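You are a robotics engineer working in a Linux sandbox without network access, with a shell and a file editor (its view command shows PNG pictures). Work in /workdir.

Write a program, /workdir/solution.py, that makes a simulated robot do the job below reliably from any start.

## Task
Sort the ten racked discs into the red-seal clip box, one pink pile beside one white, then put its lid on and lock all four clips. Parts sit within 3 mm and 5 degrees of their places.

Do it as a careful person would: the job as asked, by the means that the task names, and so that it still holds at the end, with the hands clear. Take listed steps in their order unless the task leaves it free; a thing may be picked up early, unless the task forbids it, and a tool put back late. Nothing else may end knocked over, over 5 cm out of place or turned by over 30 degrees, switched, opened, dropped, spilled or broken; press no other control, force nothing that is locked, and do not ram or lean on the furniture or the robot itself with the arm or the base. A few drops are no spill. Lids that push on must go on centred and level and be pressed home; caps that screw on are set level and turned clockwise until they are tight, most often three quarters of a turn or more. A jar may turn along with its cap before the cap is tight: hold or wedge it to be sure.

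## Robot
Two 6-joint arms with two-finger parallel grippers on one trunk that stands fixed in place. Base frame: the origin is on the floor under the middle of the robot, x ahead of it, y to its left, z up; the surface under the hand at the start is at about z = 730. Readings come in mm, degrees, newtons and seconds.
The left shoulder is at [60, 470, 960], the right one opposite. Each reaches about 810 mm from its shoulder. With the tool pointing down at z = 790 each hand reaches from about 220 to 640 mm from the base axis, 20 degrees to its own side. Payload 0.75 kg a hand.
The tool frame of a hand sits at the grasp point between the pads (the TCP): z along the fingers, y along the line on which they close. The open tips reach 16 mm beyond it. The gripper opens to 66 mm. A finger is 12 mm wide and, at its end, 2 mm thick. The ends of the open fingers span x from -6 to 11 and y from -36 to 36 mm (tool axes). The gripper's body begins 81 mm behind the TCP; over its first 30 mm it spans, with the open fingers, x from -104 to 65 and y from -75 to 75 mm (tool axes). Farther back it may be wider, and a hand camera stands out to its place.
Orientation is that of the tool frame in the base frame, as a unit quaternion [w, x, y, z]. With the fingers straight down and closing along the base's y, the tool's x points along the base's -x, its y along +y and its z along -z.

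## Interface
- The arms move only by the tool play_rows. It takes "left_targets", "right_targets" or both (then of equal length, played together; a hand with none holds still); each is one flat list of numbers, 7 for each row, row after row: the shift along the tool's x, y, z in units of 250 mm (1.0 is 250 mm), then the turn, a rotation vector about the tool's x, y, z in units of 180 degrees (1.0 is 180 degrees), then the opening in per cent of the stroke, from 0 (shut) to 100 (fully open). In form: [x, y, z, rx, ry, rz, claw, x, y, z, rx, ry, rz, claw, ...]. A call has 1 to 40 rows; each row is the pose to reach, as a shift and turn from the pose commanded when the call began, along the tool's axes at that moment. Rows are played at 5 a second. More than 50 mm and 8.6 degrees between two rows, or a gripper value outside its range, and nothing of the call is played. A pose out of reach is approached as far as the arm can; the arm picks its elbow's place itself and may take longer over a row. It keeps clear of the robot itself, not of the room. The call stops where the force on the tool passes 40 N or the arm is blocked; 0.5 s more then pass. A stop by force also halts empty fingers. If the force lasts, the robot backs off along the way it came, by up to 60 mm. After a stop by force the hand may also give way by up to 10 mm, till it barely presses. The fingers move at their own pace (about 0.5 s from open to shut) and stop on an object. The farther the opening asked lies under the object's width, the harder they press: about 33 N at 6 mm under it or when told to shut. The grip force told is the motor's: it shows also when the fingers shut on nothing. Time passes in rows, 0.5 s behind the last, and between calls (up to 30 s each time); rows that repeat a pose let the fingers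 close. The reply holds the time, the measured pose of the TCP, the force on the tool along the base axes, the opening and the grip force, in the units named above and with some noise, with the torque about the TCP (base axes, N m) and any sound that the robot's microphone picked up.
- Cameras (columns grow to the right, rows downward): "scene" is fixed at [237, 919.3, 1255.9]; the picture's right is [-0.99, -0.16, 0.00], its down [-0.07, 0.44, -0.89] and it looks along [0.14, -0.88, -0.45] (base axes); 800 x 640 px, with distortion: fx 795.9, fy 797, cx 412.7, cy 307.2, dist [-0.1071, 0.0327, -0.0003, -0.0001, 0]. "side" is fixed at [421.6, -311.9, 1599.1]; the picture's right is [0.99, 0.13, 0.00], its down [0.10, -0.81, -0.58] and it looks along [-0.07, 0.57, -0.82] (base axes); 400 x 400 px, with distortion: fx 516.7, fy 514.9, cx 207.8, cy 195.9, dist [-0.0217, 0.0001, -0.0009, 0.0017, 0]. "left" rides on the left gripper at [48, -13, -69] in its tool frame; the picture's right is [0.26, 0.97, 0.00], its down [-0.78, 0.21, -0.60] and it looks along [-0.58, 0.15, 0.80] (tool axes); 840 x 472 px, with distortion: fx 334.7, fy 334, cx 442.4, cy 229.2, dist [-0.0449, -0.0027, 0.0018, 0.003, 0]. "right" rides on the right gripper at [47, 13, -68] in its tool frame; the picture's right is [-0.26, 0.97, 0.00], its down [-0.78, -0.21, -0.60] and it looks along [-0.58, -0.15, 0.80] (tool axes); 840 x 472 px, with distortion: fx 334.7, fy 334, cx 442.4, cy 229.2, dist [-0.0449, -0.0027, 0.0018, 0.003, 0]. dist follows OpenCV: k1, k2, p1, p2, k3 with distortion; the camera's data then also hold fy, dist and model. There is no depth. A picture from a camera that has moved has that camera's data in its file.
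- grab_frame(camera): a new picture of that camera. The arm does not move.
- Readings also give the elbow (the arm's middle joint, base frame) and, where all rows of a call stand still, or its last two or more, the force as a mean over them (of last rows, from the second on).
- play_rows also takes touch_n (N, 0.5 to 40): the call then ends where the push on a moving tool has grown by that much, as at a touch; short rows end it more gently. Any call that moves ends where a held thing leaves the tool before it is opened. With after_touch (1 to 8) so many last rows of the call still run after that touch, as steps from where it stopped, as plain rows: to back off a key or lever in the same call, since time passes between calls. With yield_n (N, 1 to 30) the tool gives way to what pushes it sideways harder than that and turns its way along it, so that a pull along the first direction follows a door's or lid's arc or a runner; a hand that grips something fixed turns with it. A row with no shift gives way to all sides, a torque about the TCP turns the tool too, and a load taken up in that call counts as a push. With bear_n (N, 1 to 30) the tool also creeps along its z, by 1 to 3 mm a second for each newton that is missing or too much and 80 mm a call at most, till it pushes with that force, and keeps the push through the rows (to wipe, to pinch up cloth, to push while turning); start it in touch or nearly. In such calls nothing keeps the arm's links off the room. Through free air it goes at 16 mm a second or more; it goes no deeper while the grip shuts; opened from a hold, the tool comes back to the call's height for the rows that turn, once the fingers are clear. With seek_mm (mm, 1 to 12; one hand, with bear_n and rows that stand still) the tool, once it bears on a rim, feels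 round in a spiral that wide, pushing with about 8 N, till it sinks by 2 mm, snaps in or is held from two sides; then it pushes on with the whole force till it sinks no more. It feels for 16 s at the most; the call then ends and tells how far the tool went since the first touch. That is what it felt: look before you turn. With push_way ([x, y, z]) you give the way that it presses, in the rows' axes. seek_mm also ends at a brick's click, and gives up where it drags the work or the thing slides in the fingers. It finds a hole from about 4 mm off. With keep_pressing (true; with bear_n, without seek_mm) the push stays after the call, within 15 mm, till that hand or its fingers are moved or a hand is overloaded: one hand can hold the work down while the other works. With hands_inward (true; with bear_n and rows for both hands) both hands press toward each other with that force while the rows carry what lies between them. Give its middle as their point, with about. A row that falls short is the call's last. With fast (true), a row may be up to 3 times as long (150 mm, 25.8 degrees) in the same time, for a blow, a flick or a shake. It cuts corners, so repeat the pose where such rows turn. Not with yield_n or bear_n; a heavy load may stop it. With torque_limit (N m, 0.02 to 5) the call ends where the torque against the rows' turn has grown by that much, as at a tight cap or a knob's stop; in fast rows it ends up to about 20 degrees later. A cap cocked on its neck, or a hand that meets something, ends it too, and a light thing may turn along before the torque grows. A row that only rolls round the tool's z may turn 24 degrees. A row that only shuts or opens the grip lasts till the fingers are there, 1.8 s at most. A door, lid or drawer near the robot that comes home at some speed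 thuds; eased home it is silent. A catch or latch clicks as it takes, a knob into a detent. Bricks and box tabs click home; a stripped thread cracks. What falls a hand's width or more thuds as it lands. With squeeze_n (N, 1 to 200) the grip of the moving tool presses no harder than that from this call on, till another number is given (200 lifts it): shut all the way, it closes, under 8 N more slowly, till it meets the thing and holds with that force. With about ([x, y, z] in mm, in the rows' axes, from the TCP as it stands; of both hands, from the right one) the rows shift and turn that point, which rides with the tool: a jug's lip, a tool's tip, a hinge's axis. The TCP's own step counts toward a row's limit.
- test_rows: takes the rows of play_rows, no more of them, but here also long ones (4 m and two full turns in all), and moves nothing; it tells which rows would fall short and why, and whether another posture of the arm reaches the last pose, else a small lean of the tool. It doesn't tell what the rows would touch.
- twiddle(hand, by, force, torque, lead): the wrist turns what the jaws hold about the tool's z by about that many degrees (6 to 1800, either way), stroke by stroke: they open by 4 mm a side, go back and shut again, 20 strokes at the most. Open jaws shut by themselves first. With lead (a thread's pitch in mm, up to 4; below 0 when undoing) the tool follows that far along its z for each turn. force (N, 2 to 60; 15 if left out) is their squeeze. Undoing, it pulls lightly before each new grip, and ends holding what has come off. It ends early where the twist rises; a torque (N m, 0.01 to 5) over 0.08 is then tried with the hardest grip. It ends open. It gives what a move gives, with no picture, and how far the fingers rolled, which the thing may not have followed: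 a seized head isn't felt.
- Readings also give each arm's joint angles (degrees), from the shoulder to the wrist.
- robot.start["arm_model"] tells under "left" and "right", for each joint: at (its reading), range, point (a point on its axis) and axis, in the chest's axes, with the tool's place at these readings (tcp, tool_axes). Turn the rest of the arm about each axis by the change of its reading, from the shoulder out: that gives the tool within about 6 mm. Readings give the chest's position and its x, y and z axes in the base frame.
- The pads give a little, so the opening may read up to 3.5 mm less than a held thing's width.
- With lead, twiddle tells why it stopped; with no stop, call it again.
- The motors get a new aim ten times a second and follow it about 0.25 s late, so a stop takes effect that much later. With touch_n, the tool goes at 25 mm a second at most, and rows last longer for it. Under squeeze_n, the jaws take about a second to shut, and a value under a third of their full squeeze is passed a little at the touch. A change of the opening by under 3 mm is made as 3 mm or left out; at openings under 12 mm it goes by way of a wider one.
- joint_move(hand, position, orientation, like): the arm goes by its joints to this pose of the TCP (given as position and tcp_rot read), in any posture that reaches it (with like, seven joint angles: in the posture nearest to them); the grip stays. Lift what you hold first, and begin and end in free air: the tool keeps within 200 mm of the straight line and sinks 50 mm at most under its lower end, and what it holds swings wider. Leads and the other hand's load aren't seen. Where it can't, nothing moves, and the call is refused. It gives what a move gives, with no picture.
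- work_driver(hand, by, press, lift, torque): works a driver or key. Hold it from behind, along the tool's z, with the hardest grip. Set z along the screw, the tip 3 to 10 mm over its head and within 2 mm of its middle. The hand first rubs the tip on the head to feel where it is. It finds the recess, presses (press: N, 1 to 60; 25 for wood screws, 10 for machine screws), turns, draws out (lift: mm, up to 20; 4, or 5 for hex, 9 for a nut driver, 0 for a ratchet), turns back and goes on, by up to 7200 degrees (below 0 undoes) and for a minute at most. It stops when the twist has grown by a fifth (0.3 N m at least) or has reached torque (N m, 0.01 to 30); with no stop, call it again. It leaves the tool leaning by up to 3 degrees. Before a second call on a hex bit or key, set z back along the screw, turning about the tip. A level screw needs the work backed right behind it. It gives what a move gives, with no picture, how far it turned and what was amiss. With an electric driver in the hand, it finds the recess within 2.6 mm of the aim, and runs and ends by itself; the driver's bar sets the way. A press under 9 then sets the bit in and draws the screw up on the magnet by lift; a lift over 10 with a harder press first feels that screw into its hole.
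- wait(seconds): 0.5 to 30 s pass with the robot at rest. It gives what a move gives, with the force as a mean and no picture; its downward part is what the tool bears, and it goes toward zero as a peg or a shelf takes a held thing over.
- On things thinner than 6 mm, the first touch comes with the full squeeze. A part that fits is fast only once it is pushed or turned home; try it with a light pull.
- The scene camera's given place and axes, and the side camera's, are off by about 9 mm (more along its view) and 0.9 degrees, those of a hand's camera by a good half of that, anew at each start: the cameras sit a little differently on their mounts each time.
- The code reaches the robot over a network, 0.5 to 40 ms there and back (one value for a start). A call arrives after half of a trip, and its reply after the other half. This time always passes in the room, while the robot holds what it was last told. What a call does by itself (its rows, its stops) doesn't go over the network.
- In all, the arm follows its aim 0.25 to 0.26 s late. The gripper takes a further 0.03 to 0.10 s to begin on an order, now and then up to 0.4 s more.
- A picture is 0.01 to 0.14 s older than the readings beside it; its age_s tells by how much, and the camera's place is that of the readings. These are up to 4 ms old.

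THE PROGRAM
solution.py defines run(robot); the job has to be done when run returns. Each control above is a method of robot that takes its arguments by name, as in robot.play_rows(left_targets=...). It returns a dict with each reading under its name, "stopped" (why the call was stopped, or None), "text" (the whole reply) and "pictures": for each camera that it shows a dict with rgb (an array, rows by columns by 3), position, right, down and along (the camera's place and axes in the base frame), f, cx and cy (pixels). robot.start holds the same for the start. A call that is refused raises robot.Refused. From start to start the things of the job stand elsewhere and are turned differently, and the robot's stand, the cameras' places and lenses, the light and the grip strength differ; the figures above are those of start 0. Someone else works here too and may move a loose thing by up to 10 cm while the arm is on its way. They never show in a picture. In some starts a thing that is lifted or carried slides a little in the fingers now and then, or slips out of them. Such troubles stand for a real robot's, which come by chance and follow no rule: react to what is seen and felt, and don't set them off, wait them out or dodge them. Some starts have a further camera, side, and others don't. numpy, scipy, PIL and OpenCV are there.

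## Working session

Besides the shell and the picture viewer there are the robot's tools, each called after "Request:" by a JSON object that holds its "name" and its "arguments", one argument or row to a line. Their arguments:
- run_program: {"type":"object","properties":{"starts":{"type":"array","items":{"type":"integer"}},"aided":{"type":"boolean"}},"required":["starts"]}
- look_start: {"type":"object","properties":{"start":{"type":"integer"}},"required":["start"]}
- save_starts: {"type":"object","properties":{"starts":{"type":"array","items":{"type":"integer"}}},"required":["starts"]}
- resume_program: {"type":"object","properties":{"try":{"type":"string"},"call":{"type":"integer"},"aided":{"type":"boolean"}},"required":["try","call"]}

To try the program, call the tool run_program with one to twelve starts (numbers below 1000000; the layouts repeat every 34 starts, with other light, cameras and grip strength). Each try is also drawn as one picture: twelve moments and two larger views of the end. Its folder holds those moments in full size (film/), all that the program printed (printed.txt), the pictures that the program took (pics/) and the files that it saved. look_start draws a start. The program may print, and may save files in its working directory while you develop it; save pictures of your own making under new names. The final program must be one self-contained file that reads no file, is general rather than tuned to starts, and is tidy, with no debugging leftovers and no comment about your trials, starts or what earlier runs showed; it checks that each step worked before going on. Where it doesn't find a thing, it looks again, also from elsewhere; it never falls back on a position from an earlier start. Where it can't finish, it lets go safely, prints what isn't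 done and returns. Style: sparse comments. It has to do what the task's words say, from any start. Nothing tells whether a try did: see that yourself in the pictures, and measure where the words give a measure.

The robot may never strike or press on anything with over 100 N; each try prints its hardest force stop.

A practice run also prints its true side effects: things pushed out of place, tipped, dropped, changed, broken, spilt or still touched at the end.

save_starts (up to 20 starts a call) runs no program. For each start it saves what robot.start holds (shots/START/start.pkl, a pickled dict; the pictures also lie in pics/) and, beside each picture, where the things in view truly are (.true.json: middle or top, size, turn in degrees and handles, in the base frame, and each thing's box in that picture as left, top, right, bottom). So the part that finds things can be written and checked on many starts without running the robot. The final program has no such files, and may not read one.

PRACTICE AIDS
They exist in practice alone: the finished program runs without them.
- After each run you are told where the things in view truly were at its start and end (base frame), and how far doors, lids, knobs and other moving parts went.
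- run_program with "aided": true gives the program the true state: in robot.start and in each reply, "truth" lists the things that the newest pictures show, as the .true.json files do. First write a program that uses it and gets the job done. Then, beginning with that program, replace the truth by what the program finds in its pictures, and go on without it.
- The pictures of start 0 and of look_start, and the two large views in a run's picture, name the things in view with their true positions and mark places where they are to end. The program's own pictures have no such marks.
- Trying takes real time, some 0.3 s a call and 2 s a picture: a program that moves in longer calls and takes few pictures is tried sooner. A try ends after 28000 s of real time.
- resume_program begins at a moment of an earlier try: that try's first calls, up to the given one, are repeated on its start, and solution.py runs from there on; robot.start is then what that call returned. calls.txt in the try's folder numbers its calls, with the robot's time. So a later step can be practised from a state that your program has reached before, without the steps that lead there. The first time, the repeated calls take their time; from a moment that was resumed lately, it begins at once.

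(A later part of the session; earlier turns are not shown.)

```bash
cd /workdir; cat dev/src/00_head.py dev/src/10_vision.py
```

```text
"""Sort the racked discs into the clip box, put its lid on and lock the clips.

Lengths are in mm, angles in degrees, poses are 4 x 4 matrices.
"""
import contextlib
import itertools

import cv2
import numpy as np
from scipy.linalg import block_diag
from scipy.ndimage import maximum_filter1d
from scipy.spatial import ConvexHull
from scipy.spatial.transform import Rotation

inv, norm = np.linalg.inv, np.linalg.norm
X, Y, Z = np.eye(3)
RNG = np.random.default_rng(0)
SIDES = ("left", "right")
TABLE = 730.0
BENCH_EDGE, BENCH_TOP = 185.0, 835.0

DISC_R, DISC_T, DISC_PITCH = 35.0, 1.2, 1.5
SLOTS = (-72.0, -36.0, 0.0, 36.0, 72.0)
RACK = np.array([41.2, 90.3, 27.5])
DISC_IN_RACK = 45.0
BOX = np.array([79.5, 52.0, 60.0])
BOX_FLOOR = 2.2
PILE_X = 35.3
# The lid's frame lies in the plane of its seal.
LID = np.array([82.5, 55.0])
LID_ON_BLOCK, LID_ON_BOX = 48.25, 63.6
BLOCK = np.array([45.0, 25.0, 45.0])
HINGE = np.array([83.0, 54.4])
FLAP_HALF, FLAP_LENGTH = (28.7, 52.5), 21.0


class Trouble(Exception):
    """A step could not be done."""


# ---------------------------------------------------------------- geometry

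def turn(v):
    return Rotation.from_rotvec(np.radians(v)).as_matrix()


def rotvec(R):
    return Rotation.from_matrix(R[:3, :3]).as_rotvec(degrees=True)


def pose(R=np.eye(3), p=(0, 0, 0)):
    T = np.eye(4)
    T[:3, :3], T[:3, 3] = R, p
    return T


def shift(x, y, z):
    return pose(p=(x, y, z))


def spin(x, y, z):
    return pose(turn((x, y, z)))


def twist(v):
    return pose(turn(v[3:]), v[:3])


def untwist(T):
    return np.r_[T[:3, 3], rotvec(T)]


def apply(T, P):
    return np.asarray(P, float) @ T[:3, :3].T + T[:3, 3]


def unit(v):
    return v / (norm(v, axis=-1, keepdims=True) + 1e-12)


def heading(T):
    return np.degrees(np.arctan2(T[1, 0], T[0, 0]))


def level(x, y, z, yaw):
    return pose(turn((0, 0, yaw)), (x, y, z))


def adjoint(T):
    """Turns a small motion of a frame into that of a frame which sits at T in it."""
    back, A = T[:3, :3].T, np.zeros((6, 6))
    A[:3, :3] = A[3:, 3:] = back
    A[:3, 3:] = back @ np.radians(np.cross(np.eye(3), T[:3, 3])).T
    return A


def blend(A, B, t):
    R = A[:3, :3] @ turn(t * rotvec(inv(A) @ B))
    return pose(R, A[:3, 3] + t * (B[:3, 3] - A[:3, 3]))


def gap(A, B):
    return norm(A[:3, 3] - B[:3, 3]), norm(rotvec(inv(A) @ B))


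def grid(*axes):
    return np.stack(np.meshgrid(*axes, indexing="ij"), -1).reshape(-1, len(axes)).astype(float)


def circle(radius, count):
    a = np.radians((np.arange(count) + 0.5) * 360 / count)
    return radius * np.c_[np.cos(a), 0 * a, np.sin(a)]


DOWN = spin(0, 180, 0)


# ------------------------------------------------------------------ vision

SOFTNESS = {"light": 0.4, "red": 1.2, "wood": 1.0, "any": 0.4}


class View:
    """A picture with its lens, the channels that show the things, and a mask."""

    def __init__(self, name, picture):
        self.name = name
        self.focal = np.array([picture["f"], picture.get("fy", picture["f"])])
        self.centre = np.array([picture["cx"], picture["cy"]])
        self.dist = np.array(picture.get("dist", np.zeros(5)), float)
        axes = np.array([picture["right"], picture["down"], picture["along"]]).T
        self.given = pose(Rotation.from_matrix(axes).as_matrix(), picture["position"])
        self.pose = self.given
        self.rgb = cv2.GaussianBlur(np.asarray(picture["rgb"], np.float32), (0, 0), 0.8)
        r, g, b = cv2.split(self.rgb)
        total = r + g + b + 30
        light = np.log(total)
        red = 2 * (r - g - np.maximum(g - b, 0)) / total
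        wood = 3 * (g - b) / total
        self.channels = {"light": light, "red": red, "wood": wood,
                         "any": cv2.merge([0.7 * light, red, wood])}
        self.floor = {name: 0.012 + 2.5 * grain(self.channels[name]) for name in ("light", "red", "wood")}
        self.floor["any"] = 1.2 * self.floor["light"]
        self.clear = np.zeros(light.shape, np.uint8)
        self.clear[4:-4, 4:-4] = 1

    def project(self, P):
        """Pixels of points given in the camera's frame."""
        z = np.maximum(P[..., 2], 1)
        x, y = P[..., 0] / z, P[..., 1] / z
        r = np.minimum(x * x + y * y, 2.6 if self.name in SIDES else 0.8)
        k1, k2, p1, p2, k3 = self.dist
        g = 1 + r * (k1 + r * (k2 + r * k3))
        uv = np.stack([x * g + 2 * p1 * x * y + p2 * (r + 2 * x * x),
                       y * g + p1 * (r + 2 * y * y) + 2 * p2 * x * y], -1)
        return np.where(P[..., 2:] > 5, uv * self.focal + self.centre, -1000)

    def pixels(self, P):
        return self.project(apply(inv(self.pose), P))

    def shows(self, uv):
        return sample(self.clear, uv, cv2.INTER_NEAREST, cv2.BORDER_CONSTANT) > 0

    def hide(self, P, margin=3):
        """Masks the convex hull of points given in the camera's frame."""
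        P = P[P[:, 2] > 5]
        if len(P) > 2:
            hull = cv2.convexHull(np.clip(self.project(P), -4000, 4000).astype(np.int32))
            cv2.fillConvexPoly(self.clear, hull, 0)
            cv2.polylines(self.clear, [hull], True, 0, 2 * margin + 1)


def grain(image):
    image = cv2.blur(image, (1, 4))
    return 1.48 * float(np.median(abs(image[::3, 2:] - image[::3, :-2])))


def sample(image, uv, how=cv2.INTER_LINEAR, border=cv2.BORDER_REPLICATE):
    grid = uv.reshape(-1, uv.shape[-2], 2).astype(np.float32)
    out = cv2.remap(image, grid, None, how, borderMode=border)
    return out.reshape(uv.shape[:-1] + image.shape[2:])


class Edges:
    """Points on an outline, with tangents and directions to the brighter side."""

    def __init__(self, channel, points, tangents, inward):
        self.channel = channel
        self.points, self.tangents, self.inward = points, tangents, inward

    def only(self, keep):
        return Edges(self.channel, self.points[keep], self.tangents[keep], self.inward[keep])

    def moved(self, T):
        R = T[:3, :3].T
        return Edges(self.channel, apply(T, self.points), self.tangents @ R, self.inward @ R)


class Match:
    """Edge strength across an outline, as seen with the thing at T in the camera's frame."""

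    def __init__(self, view, edges, T, reach):
        seen = edges.moved(T)
        uv = view.project(seen.points)
        along = unit(view.project(seen.points + 0.1 * seen.tangents) - uv)
        normal = along[:, ::-1] * (-1, 1)
        normal *= np.sign(((view.project(seen.points + 0.1 * seen.inward) - uv) * normal).sum(1))[:, None]
        self.visible = view.shows(uv)
        scale = view.focal[0] / max(np.median(seen.points[:, 2]), 60)
        reach = max(reach, round(1.2 * scale))
        self.offsets = np.arange(-reach, reach + 0.1, 0.5)
        k = int(np.clip(round(2 * SOFTNESS[edges.channel] * scale), 2, 5))
        line = uv[:, None] + np.arange(-2 * reach - k, 2 * reach + k + 1)[:, None] * normal[:, None] / 2
        profile = sum(sample(view.channels[edges.channel], line + t * along[:, None])
                      for t in (-1.5, 0, 1.5)) / 3
        step = (profile[:, 2 * k:] - profile[:, :-2 * k]) / view.floor[edges.channel]
        self.strength = (norm(step, axis=2) if step.ndim == 3 else step) * view.shows(line[:, k:-k])
        slope = np.stack([((view.project(seen.points + 0.01 * e) - uv) * normal).sum(1) / 0.01
                          for e in np.eye(3)], 1)
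        own = slope @ T[:3, :3]
        self.by_camera = -np.c_[slope, np.radians(np.cross(seen.points, slope))]
        self.by_thing = np.c_[own, np.radians(np.cross(edges.points, own))]

        a, b, c = self.strength[:, :-2], self.strength[:, 1:-1], self.strength[:, 2:]
        peaks = np.where((b >= a) & (b >= c) & (b > 1), b * np.exp(-0.5 * (self.offsets[1:-1] / reach) ** 2), 0)
        i = peaks.argmax(1)
        a, b, c = (v[np.arange(len(i)), i] for v in (a, b, c))
        self.error = self.offsets[i + 1] + 0.5 * np.clip(0.5 * (a - c) / np.minimum(a - 2 * b + c, -1e-6), -1, 1)
        self.found = self.visible & peaks.any(1)
        self.weight = self.found * np.clip(b / 2.5, 0, 1) / (1 + (3 * self.error / reach) ** 2) ** 2
        self.good = self.found & (abs(self.error) < max(0.7 + 0.25 * k, 0.9 * scale))
        self.lengthwise = abs(edges.tangents[:, 0]) > 0.7
        self.normal = normal


def settle(matches, prior, start=None, spread=0.0):
    """Fits a state with covariance prior to the edges that matches(state, reach) yields.

    matches gives (Match, Jacobian) pairs. Returns the state, its covariance and the last pairs.
    """
    n = len(prior)
    state = np.zeros(n) if start is None else start
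    root = np.linalg.cholesky(prior + 1e-9 * np.eye(n))
    for reach in (6, 4, 3, 2, 2) if spread < 6 else (9, 6, 4, 3, 2, 2):
        pairs = matches(state, reach)
        J = np.vstack([j for _, j in pairs]) @ root
        w = np.concatenate([m.weight for m, _ in pairs])
        e = np.concatenate([m.error for m, _ in pairs])
        white = np.linalg.solve(root, state)
        cover = inv(np.eye(n) + J.T @ (J * w[:, None]))
        state = state + root @ cover @ (J.T @ (w * e) - white)
    return state, root @ cover @ root.T, matches(state, 2)


def gamble(matches, prior, state, most=60):
    """Draws states from the prior and homes in on the one whose edges lie best on the picture's."""
    root = np.linalg.cholesky(prior + 1e-9 * np.eye(len(prior)))
    pairs = matches(state, 2)
    J = np.vstack([j[m.visible] for m, j in pairs]) @ root
    if len(J) < 8:
        return state, 0.0
    _, size, axes = np.linalg.svd(J / np.sqrt(len(J)), full_matrices=False)
    spread = norm(size)
    if spread < 1.2:
        return state, spread
    reach = int(min(most, 4 * spread + 3))
    pairs = matches(state, reach)
    merit = np.clip(np.vstack([m.strength[m.visible] for m, _ in pairs]) / 3, 0, 1)
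    thin = slice(None, None, max(1, len(J) // 200))
    merit, J = merit[thin], J[thin]
    axes, size = axes[size > 0.4], size[size > 0.4]
    J, home = J @ axes.T, axes @ np.linalg.solve(root, state)
    rows = np.arange(len(J))
    best, width = np.zeros((1, len(axes))), 1.3 * size
    for blur in (9, 5, 3, 1.5, 0.7):
        blur = min(blur, spread / 2)
        wide = maximum_filter1d(merit, int(2 * blur) * 2 + 1, axis=1)
        wide = np.pad(wide - wide.mean(1, keepdims=True), ((0, 0), (1, 1)))
        draws = best[RNG.integers(len(best), size=4000 if spread > 6 else 800)]
        draws = np.vstack([best, draws + RNG.normal(size=draws.shape) * width / size])
        index = np.clip(np.rint(2 * (draws @ J.T + reach)) + 1, 0, wide.shape[1] - 1).astype(int)
        score = wide[rows, index].sum(1) - 0.5 * ((draws + home) ** 2).sum(1)
        best, width = draws[np.argsort(-score)[:25]], np.minimum(size, 0.6 * blur)
    return state + root @ axes.T @ best[0], spread


def agreement(pairs):
    """The share of the visible outline that lies on edges, and how many of its points do."""
    good = sum(int(m.good.sum()) for m, _ in pairs)
    return good / max(1, sum(int(m.visible.sum()) for m, _ in pairs)), good


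# ---------------------------------------------------------------- outlines

def ring(hx, hy, radius):
    points, normals = [], []
    for k in range(4):
        a, b = (hx, hy) if k % 2 == 0 else (hy, hx)
        R = turn((0, 0, 90 * k))
        for t in np.linspace(-1, 1, 14 if k % 2 == 0 else 20):
            points.append(R @ (a, t * (b - radius - 2), 0))
            normals.append(R[:, 0])
        for t in (22.5, 45, 67.5):
            d = turn((0, 0, t))[:, 0]
            points.append(R @ ((a - radius, b - radius, 0) + radius * d))
            normals.append(R @ d)
    return np.array(points), np.array(normals)


def band(channel, outer, inner):
    """Outline of a bright band; each border is half length, half width, radius, top, bottom."""
    borders = [(*ring(*size[:3]), size[3], size[4], sign) for size, sign in ((outer, 1), (inner, -1))]

    def outline(eye):
        parts = []
        for P, N, top, bottom, sign in borders:
            height = np.where(((eye - P) * N).sum(1) * sign > 0, bottom, top)
            parts.append((P + height[:, None] * Z, np.cross(Z, N), -sign * N))
        return Edges(channel, *map(np.vstack, zip(*parts)))
    return outline


def disc_outline(eye):
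    """A disc lies in the xz plane of its frame."""
    out = circle(1, 60)
    P = DISC_R * out
    face = np.sign(eye[1]) * np.where(((eye - P) * out).sum(1) > 0, -1, 1)
    return Edges("any", P + face[:, None] * DISC_T / 2 * Y, np.cross(Y, out), -out)


def rack_outline(eye):
    parts = []
    for k in range(4):
        a, b = RACK[:2] if k % 2 == 0 else RACK[1::-1]
        out, along, _ = turn((0, 0, 90 * k)).T
        near = eye @ out > a
        t = np.linspace(-0.92, 0.92, 32 if k % 2 == 0 else 20)[:, None]
        parts.append((a * out + t * b * along + (0 if near else RACK[2]) * Z,
                      0 * t + along, 0 * t + (Z if near else -out)))
    return Edges("wood", *map(np.vstack, zip(*parts)))


OUTLINES = {"box": band("light", (79.5, 52.0, 12.2, 58.3, 56.5), (74.4, 46.9, 9.4, 60.4, 55.0)),
            "lid": band("red", (79.8, 52.4, 13.2, 0, 0), (73.4, 46.2, 9.2, 0.1, -0.2)),
            "disc": disc_outline, "rack": rack_outline}


def crossing(T, axis, eye, P):
    """Where the sight lines from P to the eye cross a plane of the frame T, if they do."""
    eye, P = apply(inv(T), eye), apply(inv(T), P)
    t = P[:, axis] / (P[:, axis] - eye[axis] + 1e-9)
    between = (t > 0) & (t < 1) & (abs(P[:, axis]) > 3)
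    return np.where(between[:, None], P + t[:, None] * (eye - P), 1e4)


def behind_disc(T, eye, P):
    return norm(crossing(T, 1, eye, P), axis=1) < DISC_R + 2


def behind_lid(T, eye, P):
    hit = abs(crossing(T, 2, eye, P)[:, :2])
    return ((hit < LID + 3).all(1) | (hit < (HINGE[0] + FLAP_LENGTH + 2, FLAP_HALF[0] + 2)).all(1)
            | (hit < (FLAP_HALF[1] + 2, HINGE[1] + FLAP_LENGTH + 2)).all(1))


# Three straight edges of the finger on the tool's +y side, with the jaws shut.
FINGER_LINES = (((8.06, 3.07, 14.83), (15.14, 18.25, -20.21), 14, (-0.7, -0.7, -0.3)),
                ((6.0, 0.04, 16.83), (0.0, 0.17, 16.75), 5, (0, 1, -0.3)),
                ((-3.71, 0.54, 11.86), (-23.95, 6.14, -44.22), 22, (0.6, 1, 0)))
FINGER_HULLS = (np.array([(x, y, z) for x in (-2.5, 8.5) for y, z in ((-0.5, 17.5), (2.5, 17.5))]
                         + [(x, y, -21) for x in (-17, 16) for y in (3, 19)]),
                np.array([(x, y, z) for y in (4, 28) for x, z in
                          ((15, -21), (25, -33), (30, -44), (29, -54), (24, -62), (-30, -60), (-26, -46))]
                         + [(-17, 3, -21), (-17, 19, -21), (16, 3, -21), (16, 19, -21)], float))
TIP = np.array([2.9, 0.0, 16.6])


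def finger_outline(opening):
    parts = []
    for (a, b, n, inward), sign in itertools.product(FINGER_LINES, (1, -1)):
        t, mirror = np.linspace(0, 1, n)[:, None], np.array([1, sign, 1])
        way = np.subtract(b, a)
        parts.append(((a + t * way + opening / 2 * Y) * mirror, 0 * t + unit(way) * mirror,
                      0 * t - np.multiply(inward, mirror)))
    return Edges("light", *map(np.vstack, zip(*parts)))


def fit_mount(shots, mount):
    """The hand camera's true pose on the tool, from (view, opening) pairs that show the fingers."""
    across, along = np.arange(-13, 13.1, 1.3), np.arange(-26, 26.1, 2.0)
    moves = np.stack(np.meshgrid(across, across, along), -1).reshape(-1, 3)
    score = 0
    for view, opening in shots:
        edges = finger_outline(opening)
        normal = Match(view, edges, inv(mount), 2).normal
        uv = view.project(apply(inv(mount), edges.points) - moves[:, None])
        light = cv2.GaussianBlur(view.channels["light"], (0, 0), 2.5)
        score += np.clip(sample(light, uv + 4 * normal) - sample(light, uv - 4 * normal), -0.4, 0.4).mean(1)

    def matches(state, reach):
        found = [Match(v, finger_outline(o), inv(mount @ twist(state)), reach) for v, o in shots]
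        return [(m, m.by_camera) for m in found]

    prior = np.diag(np.square([5, 5, 9, 0.5, 0.5, 0.5])) * 4
    state, _, pairs = settle(matches, prior, np.r_[moves[score.argmax()], 0, 0, 0], 9)
    return mount @ twist(state), agreement(pairs)[0]
```

```bash
cd /workdir; cat dev/src/20_arm.py dev/src/30_world.py
```

```text
# -------------------------------------------------------------------- arms

UPPER, FORE, HAND, KINK = np.hypot(300, 60), 300.0, 200.0, np.degrees(np.arctan2(60, 300))
STROKE = 66.0
JOINT_LOW = np.array([-170, -95, 22, -165, 14, -166])
JOINT_HIGH = np.array([170, 72 + KINK, 160, 165, 118, 166])
JOINT_MIDDLE = np.array([0, 30, 90, 0, 60, 0])
STIFFNESS = np.array([67, 250, 230, 30, 50, 8.0])
# Errors of the readings: joint offsets, joint gains, a shift of the tool, and a rest that varies with posture.
REST_DOUBT = np.array([0.07, 0.06, 0.07, 0.14, 0.14, 0.14])
ARM_DOUBT = np.r_[1.8, 1.2, 1.5, 3.5, 4.0, 3.0, [0.7] * 6, 0.7, 0.7, 3.0, REST_DOUBT]


def about(axis, angle):
    c, s = np.cos(np.radians(angle)), np.sin(np.radians(angle))
    return np.array([[c, 0, s], [0, 1, 0], [-s, 0, c]] if axis == "y" else [[c, -s, 0], [s, c, 0], [0, 0, 1]])


class Arm:
    """Kinematics of one arm, and what is known of how it differs from its readings."""

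    def __init__(self, side, start):
        self.side = side
        self.shoulder = np.add(start["chest position"], start["arm_model"][side]["point"][1])
        self.read(start)
        self.command = self.joints.copy()
        self.asked = self.opening
        self.given_mount = inv(self.forward(self.joints)) @ View(side, start["pictures"][side]).given
        self.error = np.zeros(len(ARM_DOUBT))
        self.trim = np.zeros((2, 6))
        self.in_step = False
        self.whim = 0.0

    def read(self, reply):
        w, x, y, z = reply[self.side + "_tcp_rot"]
        T = pose(Rotation.from_quat([x, y, z, w]).as_matrix(), reply[self.side + "_position"])
        self.joints = self.inverse(T)
        self.opening = reply[self.side + "_gripper_width"]
        self.force = np.array(reply[self.side + "_wrist_force"])

    def elbow(self, q):
        return self.shoulder + about("z", q[0]) @ about("y", q[1])[:, 2] * UPPER

    def forward(self, q):
        R = about("z", q[0]) @ about("y", q[1] + q[2])
        wrist = self.elbow(q) + R[:, 2] * FORE
        R = R @ about("z", q[3]) @ about("y", q[4]) @ about("z", q[5])
        return pose(R, wrist + R[:, 2] * HAND)

    def inverse(self, T):
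        """Joint angles with the elbow up; out of reach, those of the stretched arm."""
        w = T[:3, 3] - T[:3, 2] * HAND - self.shoulder
        waist, out = np.degrees(np.arctan2(w[1], w[0])), np.hypot(w[0], w[1])
        bend = np.arccos(np.clip((w @ w - UPPER ** 2 - FORE ** 2) / (2 * UPPER * FORE), -1, 1))
        lean = np.arctan2(out, w[2]) - np.arctan2(FORE * np.sin(bend), UPPER + FORE * np.cos(bend))
        M = (about("z", waist) @ about("y", np.degrees(lean + bend))).T @ T[:3, :3]
        return np.r_[waist, np.degrees([lean, bend, np.arctan2(M[1, 2], M[0, 2]),
                                        np.arccos(np.clip(M[2, 2], -1, 1)), np.arctan2(M[2, 1], -M[2, 0])])]

    def true_joints(self, q, error):
        return q + error[:6] + error[6:12] * np.radians(q - JOINT_MIDDLE) + error[15:]

    def true_pose(self, q):
        return self.forward(self.true_joints(q, self.error)) @ shift(*self.error[12:15])

    @property
    def pose(self):
        return self.true_pose(self.joints)

    def locate(self, change):
        """The tool's true pose with a change to the errors, and how it varies with them."""
        error = self.error + change
        q, end = self.true_joints(self.joints, error), shift(*error[12:15])
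        T = self.forward(q) @ end
        J = np.array([untwist(inv(T) @ self.forward(q + 0.01 * e) @ end) / 0.01 for e in np.eye(6)]).T
        return T, np.c_[J, J * np.radians(self.joints - JOINT_MIDDLE), np.eye(6, 3), J]

    def aim(self, T):
        """The readings at which the tool truly has pose T."""
        q = wanted = self.inverse(T @ shift(*-self.error[12:15]))
        for _ in range(2):
            q = q + wanted - self.true_joints(q, self.error)
        return q

    def reaches(self, q):
        return bool((q > JOINT_LOW).all() and (q < JOINT_HIGH).all())

    def lean(self, q, point, force):
        """What to add to the command so that a point of the tool presses with this force."""
        at = apply(self.forward(q), point)
        J = np.array([apply(self.forward(q + 0.01 * e), point) - at for e in np.eye(6)]) / np.radians(10)
        return np.degrees(J @ force / STIFFNESS)

    def lags(self, q):
        """How far each joint rests from its command after turning forward, and after turning back."""
        def energy(q):
            T = self.forward(q)
            return 1.2 * self.elbow(q)[2] + 0.5 * apply(T, (0, 0, -HAND))[2] + 0.9 * apply(T, (-8, 0, -110))[2]

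        rest = energy(q)
        load = np.array([rest - energy(q + 0.01 * e) for e in np.eye(6)]) / np.radians(0.01) / 300
        middle = np.array([0, 0.22, 0.16, 0, -0.05, 0]) + load * (0, 0.31, 0.21, 2.6, 1.5, 0)
        play = np.array([0.17, 0.4, 0.5, 0.25, 0.27, 0.2]) + load * (0, 0.13, 0, 0, 0, 0)
        return np.array([middle - play, middle + play]) + self.trim

    def commands(self, path):
        """Commands that lead the sticky joints along a path of readings."""
        q, command, out = self.joints.copy(), self.command.copy(), []
        for i, goal in enumerate(path):
            if i % 4 == 0 or i == len(path) - 1:
                lags = self.lags(goal)
            moves = abs(goal - q) > 0.03
            command = np.where(moves, goal - np.where(goal > q, lags[0], lags[1]), command)
            q = np.where(moves, goal, q)
            out.append(command)
        return out

    def rows(self, commands, openings):
        home = inv(self.forward(self.command))
        rows = []
        for q, opening in zip(commands, openings):
            step = untwist(home @ self.forward(q))
            rows += [*step[:3] / 250, *step[3:] / 180, np.clip(100 * opening / STROKE, 0, 100)]
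        return [float(v) for v in rows]


# ------------------------------------------------------------------- world

RESTING = np.array([1, 1, 0.01, 0.01, 0.01, 0.6])
SLIDING = {"disc": np.array([7, 0.2, 6, 0.3, 0, 0.3]), "lid": np.array([4, 4, 4, 4, 4, 3])}
FACE = np.vstack([circle(r, n) for r, n in ((8, 5), (16, 10), (23, 14), (29, 18))])


class Thing:
    """Something whose pose is tracked, relative to the base, to a tool or to another thing."""

    def __init__(self, kind):
        self.kind = kind
        self.parent = self.local = None
        self.height = TABLE + (LID_ON_BLOCK if kind == "lid" else 0)
        self.share, self.count, self.visible = 0.0, 0, 0
        self.tracked = True

    @property
    def pose(self):
        return self.local if self.parent is None else self.parent.pose @ self.local


class Disc:
    """One of the ten discs, with the colour seen on it so far."""

    def __init__(self, rack, slot):
        self.rack, self.seat = rack, shift(0, slot, DISC_IN_RACK)
        self.red = self.weight = 0.0

    @property
    def colour(self):
        return "pink" if self.red > 0.1 * self.weight else "white"


class World:
    """A Kalman filter over the arms' errors, the cameras and the things."""

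    def __init__(self, arms):
        self.arms = arms
        self.racks = [Thing("rack"), Thing("rack")]
        self.box, self.lid = Thing("box"), Thing("lid")
        self.disc = Thing("disc")
        self.piles = {"pink": Thing("disc"), "white": Thing("disc")}
        self.things = [*self.racks, self.box, self.lid, self.disc, *self.piles.values()]
        self.cameras = {name: Thing("camera") for name in (*SIDES, "scene", "side")}
        self.racked = [Disc(rack, slot) for rack in self.racks for slot in SLOTS]
        self.current = None
        self.block_pose = None
        self.wall = 530.0
        self.block, first = {}, 0
        for key in [*arms.values(), *self.cameras.values(), *self.things]:
            self.block[key] = slice(first, first + (len(ARM_DOUBT) if isinstance(key, Arm) else 6))
            first = self.block[key].stop
        self.cover = np.zeros((first, first))
        for side, arm in arms.items():
            self.doubt(arm, ARM_DOUBT)
            self.place(self.cameras[side], arm.given_mount, np.zeros(6), arm)

    def doubt(self, key, sigma):
        self.cover[self.block[key], self.block[key]] += np.diag(np.square(sigma))

    def place(self, thing, local, sigma=np.zeros(6), parent=None):
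        thing.local, thing.parent = local, parent
        self.cover[self.block[thing]] = self.cover[:, self.block[thing]] = 0
        self.doubt(thing, sigma)

    def travelled(self, arm, angles):
        """The part of a joint's error that varies with posture is forgotten as the joint turns."""
        keep = np.exp(-abs(angles) / 25)
        fade = np.ones(len(self.cover))
        fade[self.block[arm]][15:] = keep
        self.cover *= np.outer(fade, fade)
        self.doubt(arm, np.r_[np.zeros(15), REST_DOUBT * np.sqrt(1 - keep ** 2)])
        arm.error[15:] *= keep

    def frame(self, key, state, known):
        """The pose of a tool or thing at this state, and its change with the state."""
        if key not in known:
            block, slope = self.block[key], np.zeros((6, len(state)))
            if isinstance(key, Arm):
                T, slope[:, block] = key.locate(state[block])
            else:
                T, slope[:, block] = key.local @ twist(state[block]), np.eye(6)
                if key.parent is not None:
                    above, moves = self.frame(key.parent, state, known)
                    T, slope = above @ T, slope + adjoint(T) @ moves
            known[key] = T, slope
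        return known[key]

    def predict(self, view):
        camera = self.cameras[view.name]
        if camera.local is None:
            self.place(camera, view.given, (6, 6, 12, 0.7, 0.7, 0.7))
        view.pose = camera.pose

    def standing(self):
        """The discs outside the box whose places are known, with their poses."""
        found = [(d, d.rack.pose @ d.seat) for d in self.racked
                 if d.rack.local is not None and d is not self.current]
        return found + [(self.current, self.disc.pose)] if self.current else found

    def drop_disc(self):
        self.current = self.disc.parent = self.disc.local = None

    def hidden(self, eye, P, thing=None):
        hidden = np.zeros(len(P), bool)
        for _, T in self.standing():
            hidden |= behind_disc(T, eye, P)
        if isinstance(self.lid.parent, Arm) and thing is not self.lid:
            hidden |= behind_lid(self.lid.pose, eye, P)
        return hidden

    def outline(self, view, thing):
        T, eye = thing.pose, view.pose[:3, 3]
        edges = OUTLINES[thing.kind](apply(inv(T), eye))
        P = apply(T, edges.points)
        hidden = self.hidden(eye, P, thing)
        if thing.parent in self.racks:
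            hidden |= P[:, 2] < TABLE + RACK[2] + 3
        return edges.only(~hidden)

    def fit(self, view, things, guess=True):
        """Fits the state to a picture, and notes for each thing how well it agrees."""
        outlines = {thing: self.outline(view, thing) for thing in things}
        outlines = {thing: edges for thing, edges in outlines.items() if len(edges.points)}
        for thing in things:
            thing.share, thing.count, thing.visible = 0.0, 0, 0

        # Each outline may also be a little off in this picture alone.
        n = len(self.cover)
        slack = [0.15 + 0.001 * norm(thing.pose[:3, 3] - view.pose[:3, 3]) for thing in outlines]
        prior = block_diag(self.cover, np.diag(np.square(np.outer(slack, (1, 1, 2, 0.7, 0.7, 0.5)).ravel())))

        def matches(state, reach):
            known, pairs = {}, []
            camera, slope = self.frame(self.cameras[view.name], state, known)
            for i, (thing, edges) in enumerate(outlines.items()):
                own = slice(n + 6 * i, n + 6 * i + 6)
                T, moves = self.frame(thing, state, known)
                match = Match(view, edges, inv(camera) @ T @ twist(state[own]), reach)
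                J = match.by_camera @ slope + match.by_thing @ moves
                J[:, own] = match.by_thing
                pairs.append((match, J))
            return pairs

        zero = np.zeros(len(prior))
        if not outlines:
            return zero, self.cover
        state, spread = gamble(matches, prior, zero) if guess else (zero, 9)
        tries = [settle(matches, prior, state, spread)]
        for _ in range(3 if spread > 10 else 0):
            if agreement(tries[-1][2])[0] > 0.85:
                break
            again = gamble(matches, prior, tries[-1][0] * RNG.integers(2))[0]
            tries.append(settle(matches, prior, again, spread))
        state, cover, pairs = max(tries, key=lambda t: agreement(t[2])[1])
        for thing, (match, _) in zip(outlines, pairs):
            thing.count, thing.visible = int(match.good.sum()), int(match.visible.sum())
            thing.share = thing.count / max(thing.visible, 1)
            # A thing that has slid along one of its sides still fits that side.
            for side in () if thing.kind == "disc" else (match.lengthwise, ~match.lengthwise):
                if (match.visible & side).sum() >= 10:
                    thing.share = min(thing.share, 1.4 * match.good[match.visible & side].mean())
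        return state[:n], cover[:n, :n]

    def update(self, view, things=None):
        """Takes in a picture. Things that do not lie on its edges are left out; returns the others."""
        things = [t for t in things or self.things if t.local is not None and t.tracked]
        for thing in things:
            if thing.parent is None:
                self.doubt(thing, 0.12 * RESTING)
        while things:
            state, cover = self.fit(view, things)
            bad = [t for t in things if t.share < 0.55 and t.count]
            if not bad:
                self.accept(state, cover)
                break
            things.remove(min(bad, key=lambda t: t.share))
        self.predict(view)
        seen = [t for t in things if t.count >= (10 if t.kind == "disc" else 16)]
        self.read_colours(view, seen)
        return seen

    def accept(self, state, cover):
        self.cover = (cover + cover.T) / 2
        for key, block in self.block.items():
            if isinstance(key, Arm):
                key.error += state[block]
            elif key.local is not None:
                key.local = key.local @ twist(state[block])

    def read_colours(self, view, seen):
        eye, red = view.pose[:3, 3], view.channels["red"]
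        grey = np.median(red[::4, ::4])
        for disc, T in self.standing():
            if (self.disc if disc is self.current else disc.rack) not in seen:
                continue
            P = apply(T, FACE)
            uv = view.pixels(P)
            keep = view.shows(uv) & ~self.hidden(eye, P) & (P[:, 2] > TABLE + RACK[2] + 6)
            distance = norm(eye - T[:3, 3])
            width = 2 * DISC_R * view.focal[0] * abs((eye - T[:3, 3]) @ T[:3, 1]) / distance ** 2
            if keep.sum() >= 6 and width > 9:
                weight = keep.mean() * min(width, 40)
                disc.red += weight * np.clip(np.median(sample(red, uv[keep])) - grey, -0.05, 0.25)
                disc.weight += weight

    def follow_slide(self, view, thing):
        """Seeks a held thing that may have slid in the fingers. Returns whether it was found."""
        before = self.cover.copy()
        self.doubt(thing, SLIDING[thing.kind])
        state, cover = self.fit(view, [thing])
        found = thing.share > 0.78 and thing.count >= 15
        self.cover = before
        if found:
            self.accept(state, cover)
        return found

    def find(self, view, thing, near=None):
        """Looks for a thing all over the table, or near a pose. Returns whether it was found."""
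        before, best = (thing.local, self.cover.copy(), thing.count, thing.visible), None
        for T in candidates(view, thing, near):
            if near is not None and T[:, 0] @ near[:, 0] < 0:
                T = T @ spin(0, 0, 180)
            if any(overlap(thing.kind, T, t) for t in self.things[:4] if t is not thing):
                continue
            self.place(thing, T, (60, 60, 0.3, 0.1, 0.1, 20))
            state, cover = self.fit(view, [thing], guess=False)
            enough = thing.share > 0.7 and thing.count >= (52 if thing.kind == "rack" else 66)
            if enough and (best is None or thing.count * thing.share > best[0]):
                best = (thing.count * thing.share, T, state, cover, thing.count, thing.visible)
        if best is None:
            thing.local, self.cover, thing.count, thing.visible = before
            return False
        _, thing.local, state, cover, thing.count, thing.visible = best
        self.accept(state, cover)
        self.predict(view)
        return True


def overlap(kind, T, other):
    """Whether a thing at T would lie well inside another."""
    if other.local is None or other.parent is not None or not other.tracked:
        return False
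    size = {"rack": RACK[:2], "box": BOX[:2], "lid": LID}
    inner = grid((-0.7, -0.35, 0, 0.35, 0.7), (-0.7, 0, 0.7), (0,)) * (*size[kind], 1)
    return bool((abs(apply(inv(other.pose) @ T, inner)[:, :2]) < size[other.kind] - 5).all(1).any())


def candidates(view, thing, near=None, count=6):
    """The poses at which the thing's rectangle best fits the picture as laid out on the table."""
    cell = 2.0
    middle, half = ((430, 110), 235) if near is None else (near[:2, 3], 125)
    axis = (np.arange(2 * half + 1) - half) * cell
    gx, gy = np.meshgrid(axis, axis)
    channel, heights, size = {"rack": ("wood", (0, RACK[2]), RACK[:2]), "box": ("light", (57.5,), (77, 49.5)),
                              "lid": ("red", (0,), (76.6, 49.3))}[thing.kind]
    layers = []
    for z in heights:
        uv = view.pixels(np.stack([gx + middle[0], gy + middle[1], 0 * gx + thing.height + z], -1))
        layer = cv2.GaussianBlur(sample(view.channels[channel], uv), (0, 0), 0.7)
        layers.append(np.where(view.shows(uv), layer / view.floor[channel], np.nan).astype(np.float32))
    peaks = []
    for yaw in range(0, 180, 3):
        R = about("z", yaw)[:2, :2]
        warp = np.c_[R, half - R @ (half, half)]
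        maps = [cv2.warpAffine(m, warp, m.shape, flags=cv2.INTER_LINEAR | cv2.WARP_INVERSE_MAP,
                               borderValue=np.nan) for m in layers]
        eye = R.T @ (view.pose[:2, 3] - middle)
        score = 0
        for k, sign in itertools.product((0, 1), (1, -1)):
            if thing.kind == "rack":
                low, high = (np.roll(m, 2 * sign, 1 - k) - np.roll(m, -2 * sign, 1 - k) for m in maps)
                edge = np.where((eye[k] - (gx, gy)[k]) * sign > 0, low, high) / 6
            else:
                edge = (maps[0] - np.maximum(np.roll(maps[0], 3, 1 - k), np.roll(maps[0], -3, 1 - k))) / 2
            edge = np.nan_to_num(np.clip(edge, -0.3, 1))
            length = int(2 * (size[1 - k] - 8) / cell) | 1
            line = cv2.blur(edge, (1, length) if k == 0 else (length, 1))
            line = cv2.dilate(line, np.ones((1, 3) if k == 0 else (3, 1)))
            score = score + np.roll(line, -sign * round(size[k] / cell), 1 - k)
        for _ in range(3):
            row, col = np.unravel_index(score.argmax(), score.shape)
            peaks.append((score[row, col], *(R @ (axis[col], axis[row]) + middle), yaw))
            score[max(row - 12, 0):row + 13, max(col - 12, 0):col + 13] = -9
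    kept = []
    for _, x, y, yaw in sorted(peaks, reverse=True):
        again = any(np.hypot(x - a, y - b) < 20 and abs((yaw - c + 90) % 180 - 90) < 20 for a, b, c in kept)
        if 180 < x < 720 and not again and len(kept) < count:
            kept.append((x, y, yaw))
    return [level(x, y, thing.height, yaw) for x, y, yaw in kept]


def table_edge(views, lid):
    """Where the dark table meets the light wall behind the lid, or None."""
    xs, ys, slopes = np.arange(-30, 240, 2.0), np.arange(-380, 381, 8.0), np.arange(-0.05, 0.051, 0.01)
    score = np.zeros((len(slopes), len(xs) - 4))
    for view, (i, slope) in itertools.product(views, enumerate(slopes)):
        P = grid(xs, ys, (0,))
        P += (*lid[:2, 3], TABLE) + slope * P[:, 1:2] * X
        uv = view.pixels(P).reshape(len(xs), -1, 2)
        clear = view.shows(uv) & ~behind_lid(lid, view.pose[:3, 3], P).reshape(len(xs), -1)
        light = sample(view.channels["light"], uv)
        score[i] += (np.clip(light[4:] - light[:-4], -0.3, 0.3) * clear[4:] * clear[:-4]).sum(1)
    score = np.where(xs[2:-2] > 45, score, 0)
    return lid[0, 3] + xs[2 + score.max(0).argmax()] if score.max() > 4 else None
```

```bash
cd /workdir; cat dev/src/40_plan.py dev/src/50_robot.py
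```

```text
# ---------------------------------------------------------------- planning

class Solid:
    """A convex part that rides with the tool, and the extra room it should be given."""

    def __init__(self, points, room):
        hull = ConvexHull(points)
        self.points, self.room = hull.points[hull.vertices], room
        self.planes = np.unique(hull.equations.round(4), axis=0)

    def distance(self, P):
        return (P @ self.planes[:, :3].T + self.planes[:, 3]).max(1).min()


FINGER = [Solid(FINGER_HULLS[0], 0), Solid(np.vstack([FINGER_HULLS[1], grid((-28, 24), (2, 30), (-81,))]), 1)]
PALM = [Solid(grid((-22, 22), (-75, 75), (-111, -81)), 6),
        Solid(grid((-38, 38), (-36, 36), (-235, -111)), 6),
        Solid(np.vstack([grid((-125, -90), (-23, 23), (-150, -93)), grid((-20,), (-23, 23), (-150, -110))]), 6),
        Solid(grid((20, 68), (-30, 30), (-100, -62)), 4)]
LID_SHAPE = np.vstack([grid((-1, 1), (-1, 1), (-7.5, 3)) * (*half, 1) for half in
                       (LID, (HINGE[0] + FLAP_LENGTH, FLAP_HALF[0]), (FLAP_HALF[1], HINGE[1] + FLAP_LENGTH))])
DISC_SHAPE = np.vstack([circle(DISC_R, 12) + Y, circle(DISC_R, 12) - Y])


def border(hx, hy, z, step):
    xs, ys = (np.linspace(-h, h, int(2 * h / step) + 2) for h in (hx, hy))
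    return np.vstack([grid(xs, (-hy, hy), (z,)), grid((-hx, hx), ys, (z,))])


CLOUDS = {"rack": np.vstack([border(RACK[0] - d, RACK[1], RACK[2], 9) for d in (0, 20)]),
          "box": np.vstack([border(79, 51.5, 60, 5), border(74.4, 46.9, 60, 4), border(73.8, 46.3, 42, 9)]),
          "lid": np.vstack([border(*LID, 3, 7), border(HINGE[0] + FLAP_LENGTH, FLAP_HALF[0] - 8, 3, 9),
                            border(FLAP_HALF[1] - 10, HINGE[1] + FLAP_LENGTH, 3, 9)]),
          "block": border(*BLOCK, 7),
          "disc": np.vstack([circle(DISC_R, 40), circle(22, 14)])}


class Room:
    """What a hand must keep clear of, as the world stands now."""

    def __init__(self, world, skip=(), held=None):
        clouds = [grid((BENCH_EDGE,), np.arange(-500, 600, 10), (BENCH_TOP,))]
        clouds += [apply(t.pose, CLOUDS[t.kind]) for t in world.things[:4]
                   if t.local is not None and not isinstance(t.parent, Arm) and t not in skip]
        clouds += [apply(T, CLOUDS["disc"]) for disc, T in world.standing()
                   if disc is not world.current or not isinstance(world.disc.parent, Arm)]
        if world.block_pose is not None:
            clouds.append(apply(world.block_pose, CLOUDS["block"]))
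        self.points, self.wall = np.vstack(clouds), world.wall
        self.load = []
        if held is not None:
            self.load = [Solid(apply(held.local, LID_SHAPE if held.kind == "lid" else DISC_SHAPE), 0)]

    def clearance(self, T, opening):
        P = apply(inv(T), self.points)
        P = np.vstack([P[norm(P - (0, 0, -60), axis=1) < 230], (0, 0, 999)])
        least = np.inf
        for solids, sign, out in ((PALM + self.load, 1, 0), (FINGER, 1, opening / 2), (FINGER, -1, opening / 2)):
            mirror = np.array([1, sign, 1])
            for solid in solids:
                x, _, z = apply(T, (solid.points + out * Y) * mirror).T
                fixed = min((z - TABLE).min(), self.wall - x.max() - 3, np.maximum(x - BENCH_EDGE, z - BENCH_TOP).min())
                least = min(least, min(fixed, solid.distance(P * mirror - out * Y)) - solid.room)
        return least


def strain(arm, q):
    """How awkward a posture is, and how far it lies from the present one."""
    near_limit = np.maximum(14 - np.minimum(q - JOINT_LOW, JOINT_HIGH - q), 0).sum()
    return 0.5 * near_limit + 0.02 * abs(q[3]) + 0.01 * abs(q[5]) + 0.008 * abs(q - arm.joints).sum()


def choose(arm, room, options, opening, need=2.0, ample=10.0):
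    """The best of (cost, poses, plan) options that the arm reaches with room to spare: (cost, plan) or None."""
    ranked = []
    for cost, poses, plan in options:
        postures = []
        for T in poses:
            postures.append(arm.aim(T))
            if not arm.reaches(postures[-1]):
                break
        else:
            if abs(np.diff(postures, axis=0)).max(initial=0) < 60:
                cost += max(strain(arm, q) for q in postures) + arm.whim * RNG.random()
                ranked.append((cost, poses, plan))
    best = None
    for cost, poses, plan in sorted(ranked, key=lambda option: option[0]):
        if best and cost >= best[0]:
            break
        clearance = np.inf
        for T, width in zip(poses, np.broadcast_to(opening, len(poses))):
            clearance = min(clearance, room.clearance(T, width))
            if clearance < need:
                break
        cost += 10 * max(ample - clearance, 0) / (ample - need)
        if clearance >= need and (best is None or cost < best[0]):
            best = cost, plan
    return best


def joint_path(arm, a, b, step=36.0):
    middle = arm.forward((a + b) / 2)
    length, angle = np.add(gap(arm.forward(a), middle), gap(middle, arm.forward(b)))
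    n = int(max(2, np.ceil(length / step), np.ceil(angle / 6.5), np.ceil(abs(b - a).max() / 9)))
    return [a + (b - a) * i / n for i in range(1, n + 1)]


def raised(arm, q, height):
    T = arm.forward(q)
    inward = unit((arm.shoulder - T[:3, 3]) * (1, 1, 0))
    return np.clip(arm.inverse(shift(*height * (Z + 0.4 * inward)) @ T), JOINT_LOW, JOINT_HIGH)


def route(arm, room, goal, opening):
    """A path of readings to the goal, as low and direct as leaves room on the way."""
    start = arm.joints
    ends = [room.clearance(arm.true_pose(q), opening) for q in (start, goal)]
    best = None
    for first, last in ((0, 0), (40, 0), (0, 40), (40, 40), (90, 40), (40, 90), (90, 90), (150, 150), (230, 230)):
        stations = [start] + [raised(arm, q, h) for q, h in ((start, first), (goal, last)) if h] + [goal]
        path = [q for a, b in zip(stations, stations[1:]) for q in joint_path(arm, a, b)]
        spare = min(room.clearance(arm.true_pose(q), opening)
                    - min(24, ends[0] - 2 + 2 * (i + 1), ends[1] - 2 + 2 * (len(path) - 1 - i))
                    for i, q in enumerate(path))
        if spare >= 0:
            return path
        if best is None or spare > best[0]:
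            best = spare, path
    if best[0] < -14:
        raise Trouble("no clear way for the arm")
    return best[1]


def sighting(R, mount, target, distance, aside):
    """The tool's pose, turned by R, at which its camera sees the target clear of the fingers."""
    return pose(R, target - R @ (mount[:3, 3] * (1, 0, 1) + distance * unit(np.array([-0.36, aside, 1]))))


# ------------------------------------------------------- moving and looking

class Body:
    """Moves the arms and takes pictures, keeping the world estimate up to date."""

    def __init__(self, robot):
        self.robot = robot
        self.arms = {side: Arm(side, robot.start) for side in SIDES}
        self.world = World(self.arms)
        self.fixed = [name for name in ("scene", "side") if name in robot.start["pictures"]]
        self.parked = set()
        self.clicks = 0

    def take(self, reply):
        self.clicks += reply["text"].count("click")
        for arm in self.arms.values():
            before = arm.joints
            arm.read(reply)
            self.world.travelled(arm, arm.joints - before)

    def send(self, arm, commands, openings, pressing=False, **options):
        """Plays joint commands; raises Trouble if the arm was stopped or fell short."""
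        self.parked.discard(arm)
        reply = self.robot.play_rows(**{arm.side + "_targets": arm.rows(commands, openings)}, **options)
        self.take(reply)
        arm.command, arm.asked = commands[-1], openings[-1]
        resting = arm.joints - arm.lags(arm.joints).mean(0)
        length, angle = gap(arm.forward(resting), arm.forward(arm.command))
        if reply["stopped"] or (not pressing and (length > 22 or angle > 7)):
            arm.command, arm.in_step = resting, False
            raise Trouble(f"the {arm.side} arm did not get there ({reply['stopped'] or 'it fell short'})")

    def resync(self, arm):
        """In free air, gives an absolute command, so that later rows start from a known pose."""
        command = arm.joints - arm.lags(arm.joints).mean(0)
        T = arm.forward(command)
        x, y, z, w = Rotation.from_matrix(T[:3, :3]).as_quat().tolist()
        try:
            self.take(self.robot.joint_move(hand=arm.side, position=T[:3, 3].tolist(), orientation=[w, x, y, z]))
        except self.robot.Refused:
            return
        arm.command, arm.in_step = command, True

    def follow(self, arm, path, opening=None, rest=1):
        """Leads an arm along a path of readings."""
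        commands = arm.commands(path)
        commands = dense(arm, [arm.command] + commands) + commands[-1:] * rest
        for i in range(0, len(commands), 40):
            part = commands[i:i + 40]
            self.send(arm, part, [arm.asked if opening is None else opening] * len(part))

    def straight(self, arm, *goals, step=12.0, **options):
        """Moves the tool straight through true poses, step mm a row."""
        path = []
        for start, goal in zip((arm.pose, *goals), goals):
            length, angle = gap(start, goal)
            n = int(max(1, np.ceil(length / step), np.ceil(angle / min(6, step / 2))))
            path += [arm.aim(blend(start, goal, i / n)) for i in range(1, n + 1)]
        if any(abs(b - a).max() > 35 or b[2] < 5 for a, b in zip([arm.joints] + path, path)):
            raise Trouble("a straight move is out of the arm's reach")
        self.follow(arm, path, **options)

    def nudge(self, arm, goal, within=0.6, tries=3):
        """Brings the tool to a true pose nearby, in free air, learning the joints' lag on the way."""
        for _ in range(tries):
            before, wanted = arm.joints, arm.aim(goal)
            if norm(apply(arm.pose, TIP) - apply(goal, TIP)) < within and gap(arm.pose, goal)[1] < min(within, 0.6):
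                return
            self.straight(arm, goal, step=6, rest=2)
            miss = np.clip(arm.joints - wanted, -0.6, 0.6) * (abs(wanted - before) > 0.03)
            share = np.where(wanted > before, [[0.8], [0.2]], [[0.2], [0.8]])
            arm.trim = np.clip(arm.trim + share * miss, -1.2, 1.2)

    def grip(self, arm, opening, rows=3):
        self.send(arm, [arm.command] * rows, [opening] * rows)

    def held(self, arm):
        return next((t for t in (self.world.disc, self.world.lid) if t.parent is arm), None)

    def room(self, arm, skip=()):
        return Room(self.world, skip, self.held(arm))

    def travel(self, arm, goal, opening=None):
        """Takes the tool to a true pose round whatever is in the way, the other arm parked."""
        for other in self.arms.values():
            if other is not arm:
                self.park(other)
        self.go(arm, goal, opening)

    def go(self, arm, goal, opening=None):
        if not arm.in_step:
            self.resync(arm)
        wide = max(arm.opening, opening or 0)
        path = route(arm, self.room(arm), arm.aim(goal), wide)
        last = path[-1] - path[-2]
        self.follow(arm, path[:-1] + [path[-1] - share * last for share in (0.4, 0.12, 0)], opening, rest=2)

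    def park(self, arm):
        if arm not in self.parked:
            self.go(arm, shift(250, arm.shoulder[1], 1080) @ DOWN)
            self.parked.add(arm)

    def picture(self, name):
        view = View(name, self.robot.grab_frame(camera=name)["pictures"][name])
        self.world.predict(view)
        for arm in self.arms.values():
            to_camera = inv(view.pose) @ arm.pose
            for hull, sign in itertools.product(FINGER_HULLS, (1, -1)):
                view.hide(apply(to_camera, (hull + arm.opening / 2 * Y) * (1, sign, 1)))
            if arm.side != name:
                for solid in PALM:
                    view.hide(apply(to_camera, solid.points))
                joints = (arm.shoulder - 100 * Z, arm.shoulder, arm.elbow(arm.joints), apply(arm.pose, -HAND * Z))
                for ends in zip(joints, joints[1:]):
                    view.hide(apply(inv(view.pose), np.vstack([end + grid(*[(-35, 35)] * 3) for end in ends])))
        return view


def dense(arm, commands):
    """Fills in commands so that no row is too long; the first is left out."""
    out = []
    for a, b in zip(commands, commands[1:]):
        length, angle = gap(arm.forward(a), arm.forward(b))
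        n = int(max(1, np.ceil(length / 44), np.ceil(angle / 7.8)))
        out += [b] if n == 1 else dense(arm, [a + (b - a) * i / n for i in range(n + 1)])
    return out
```

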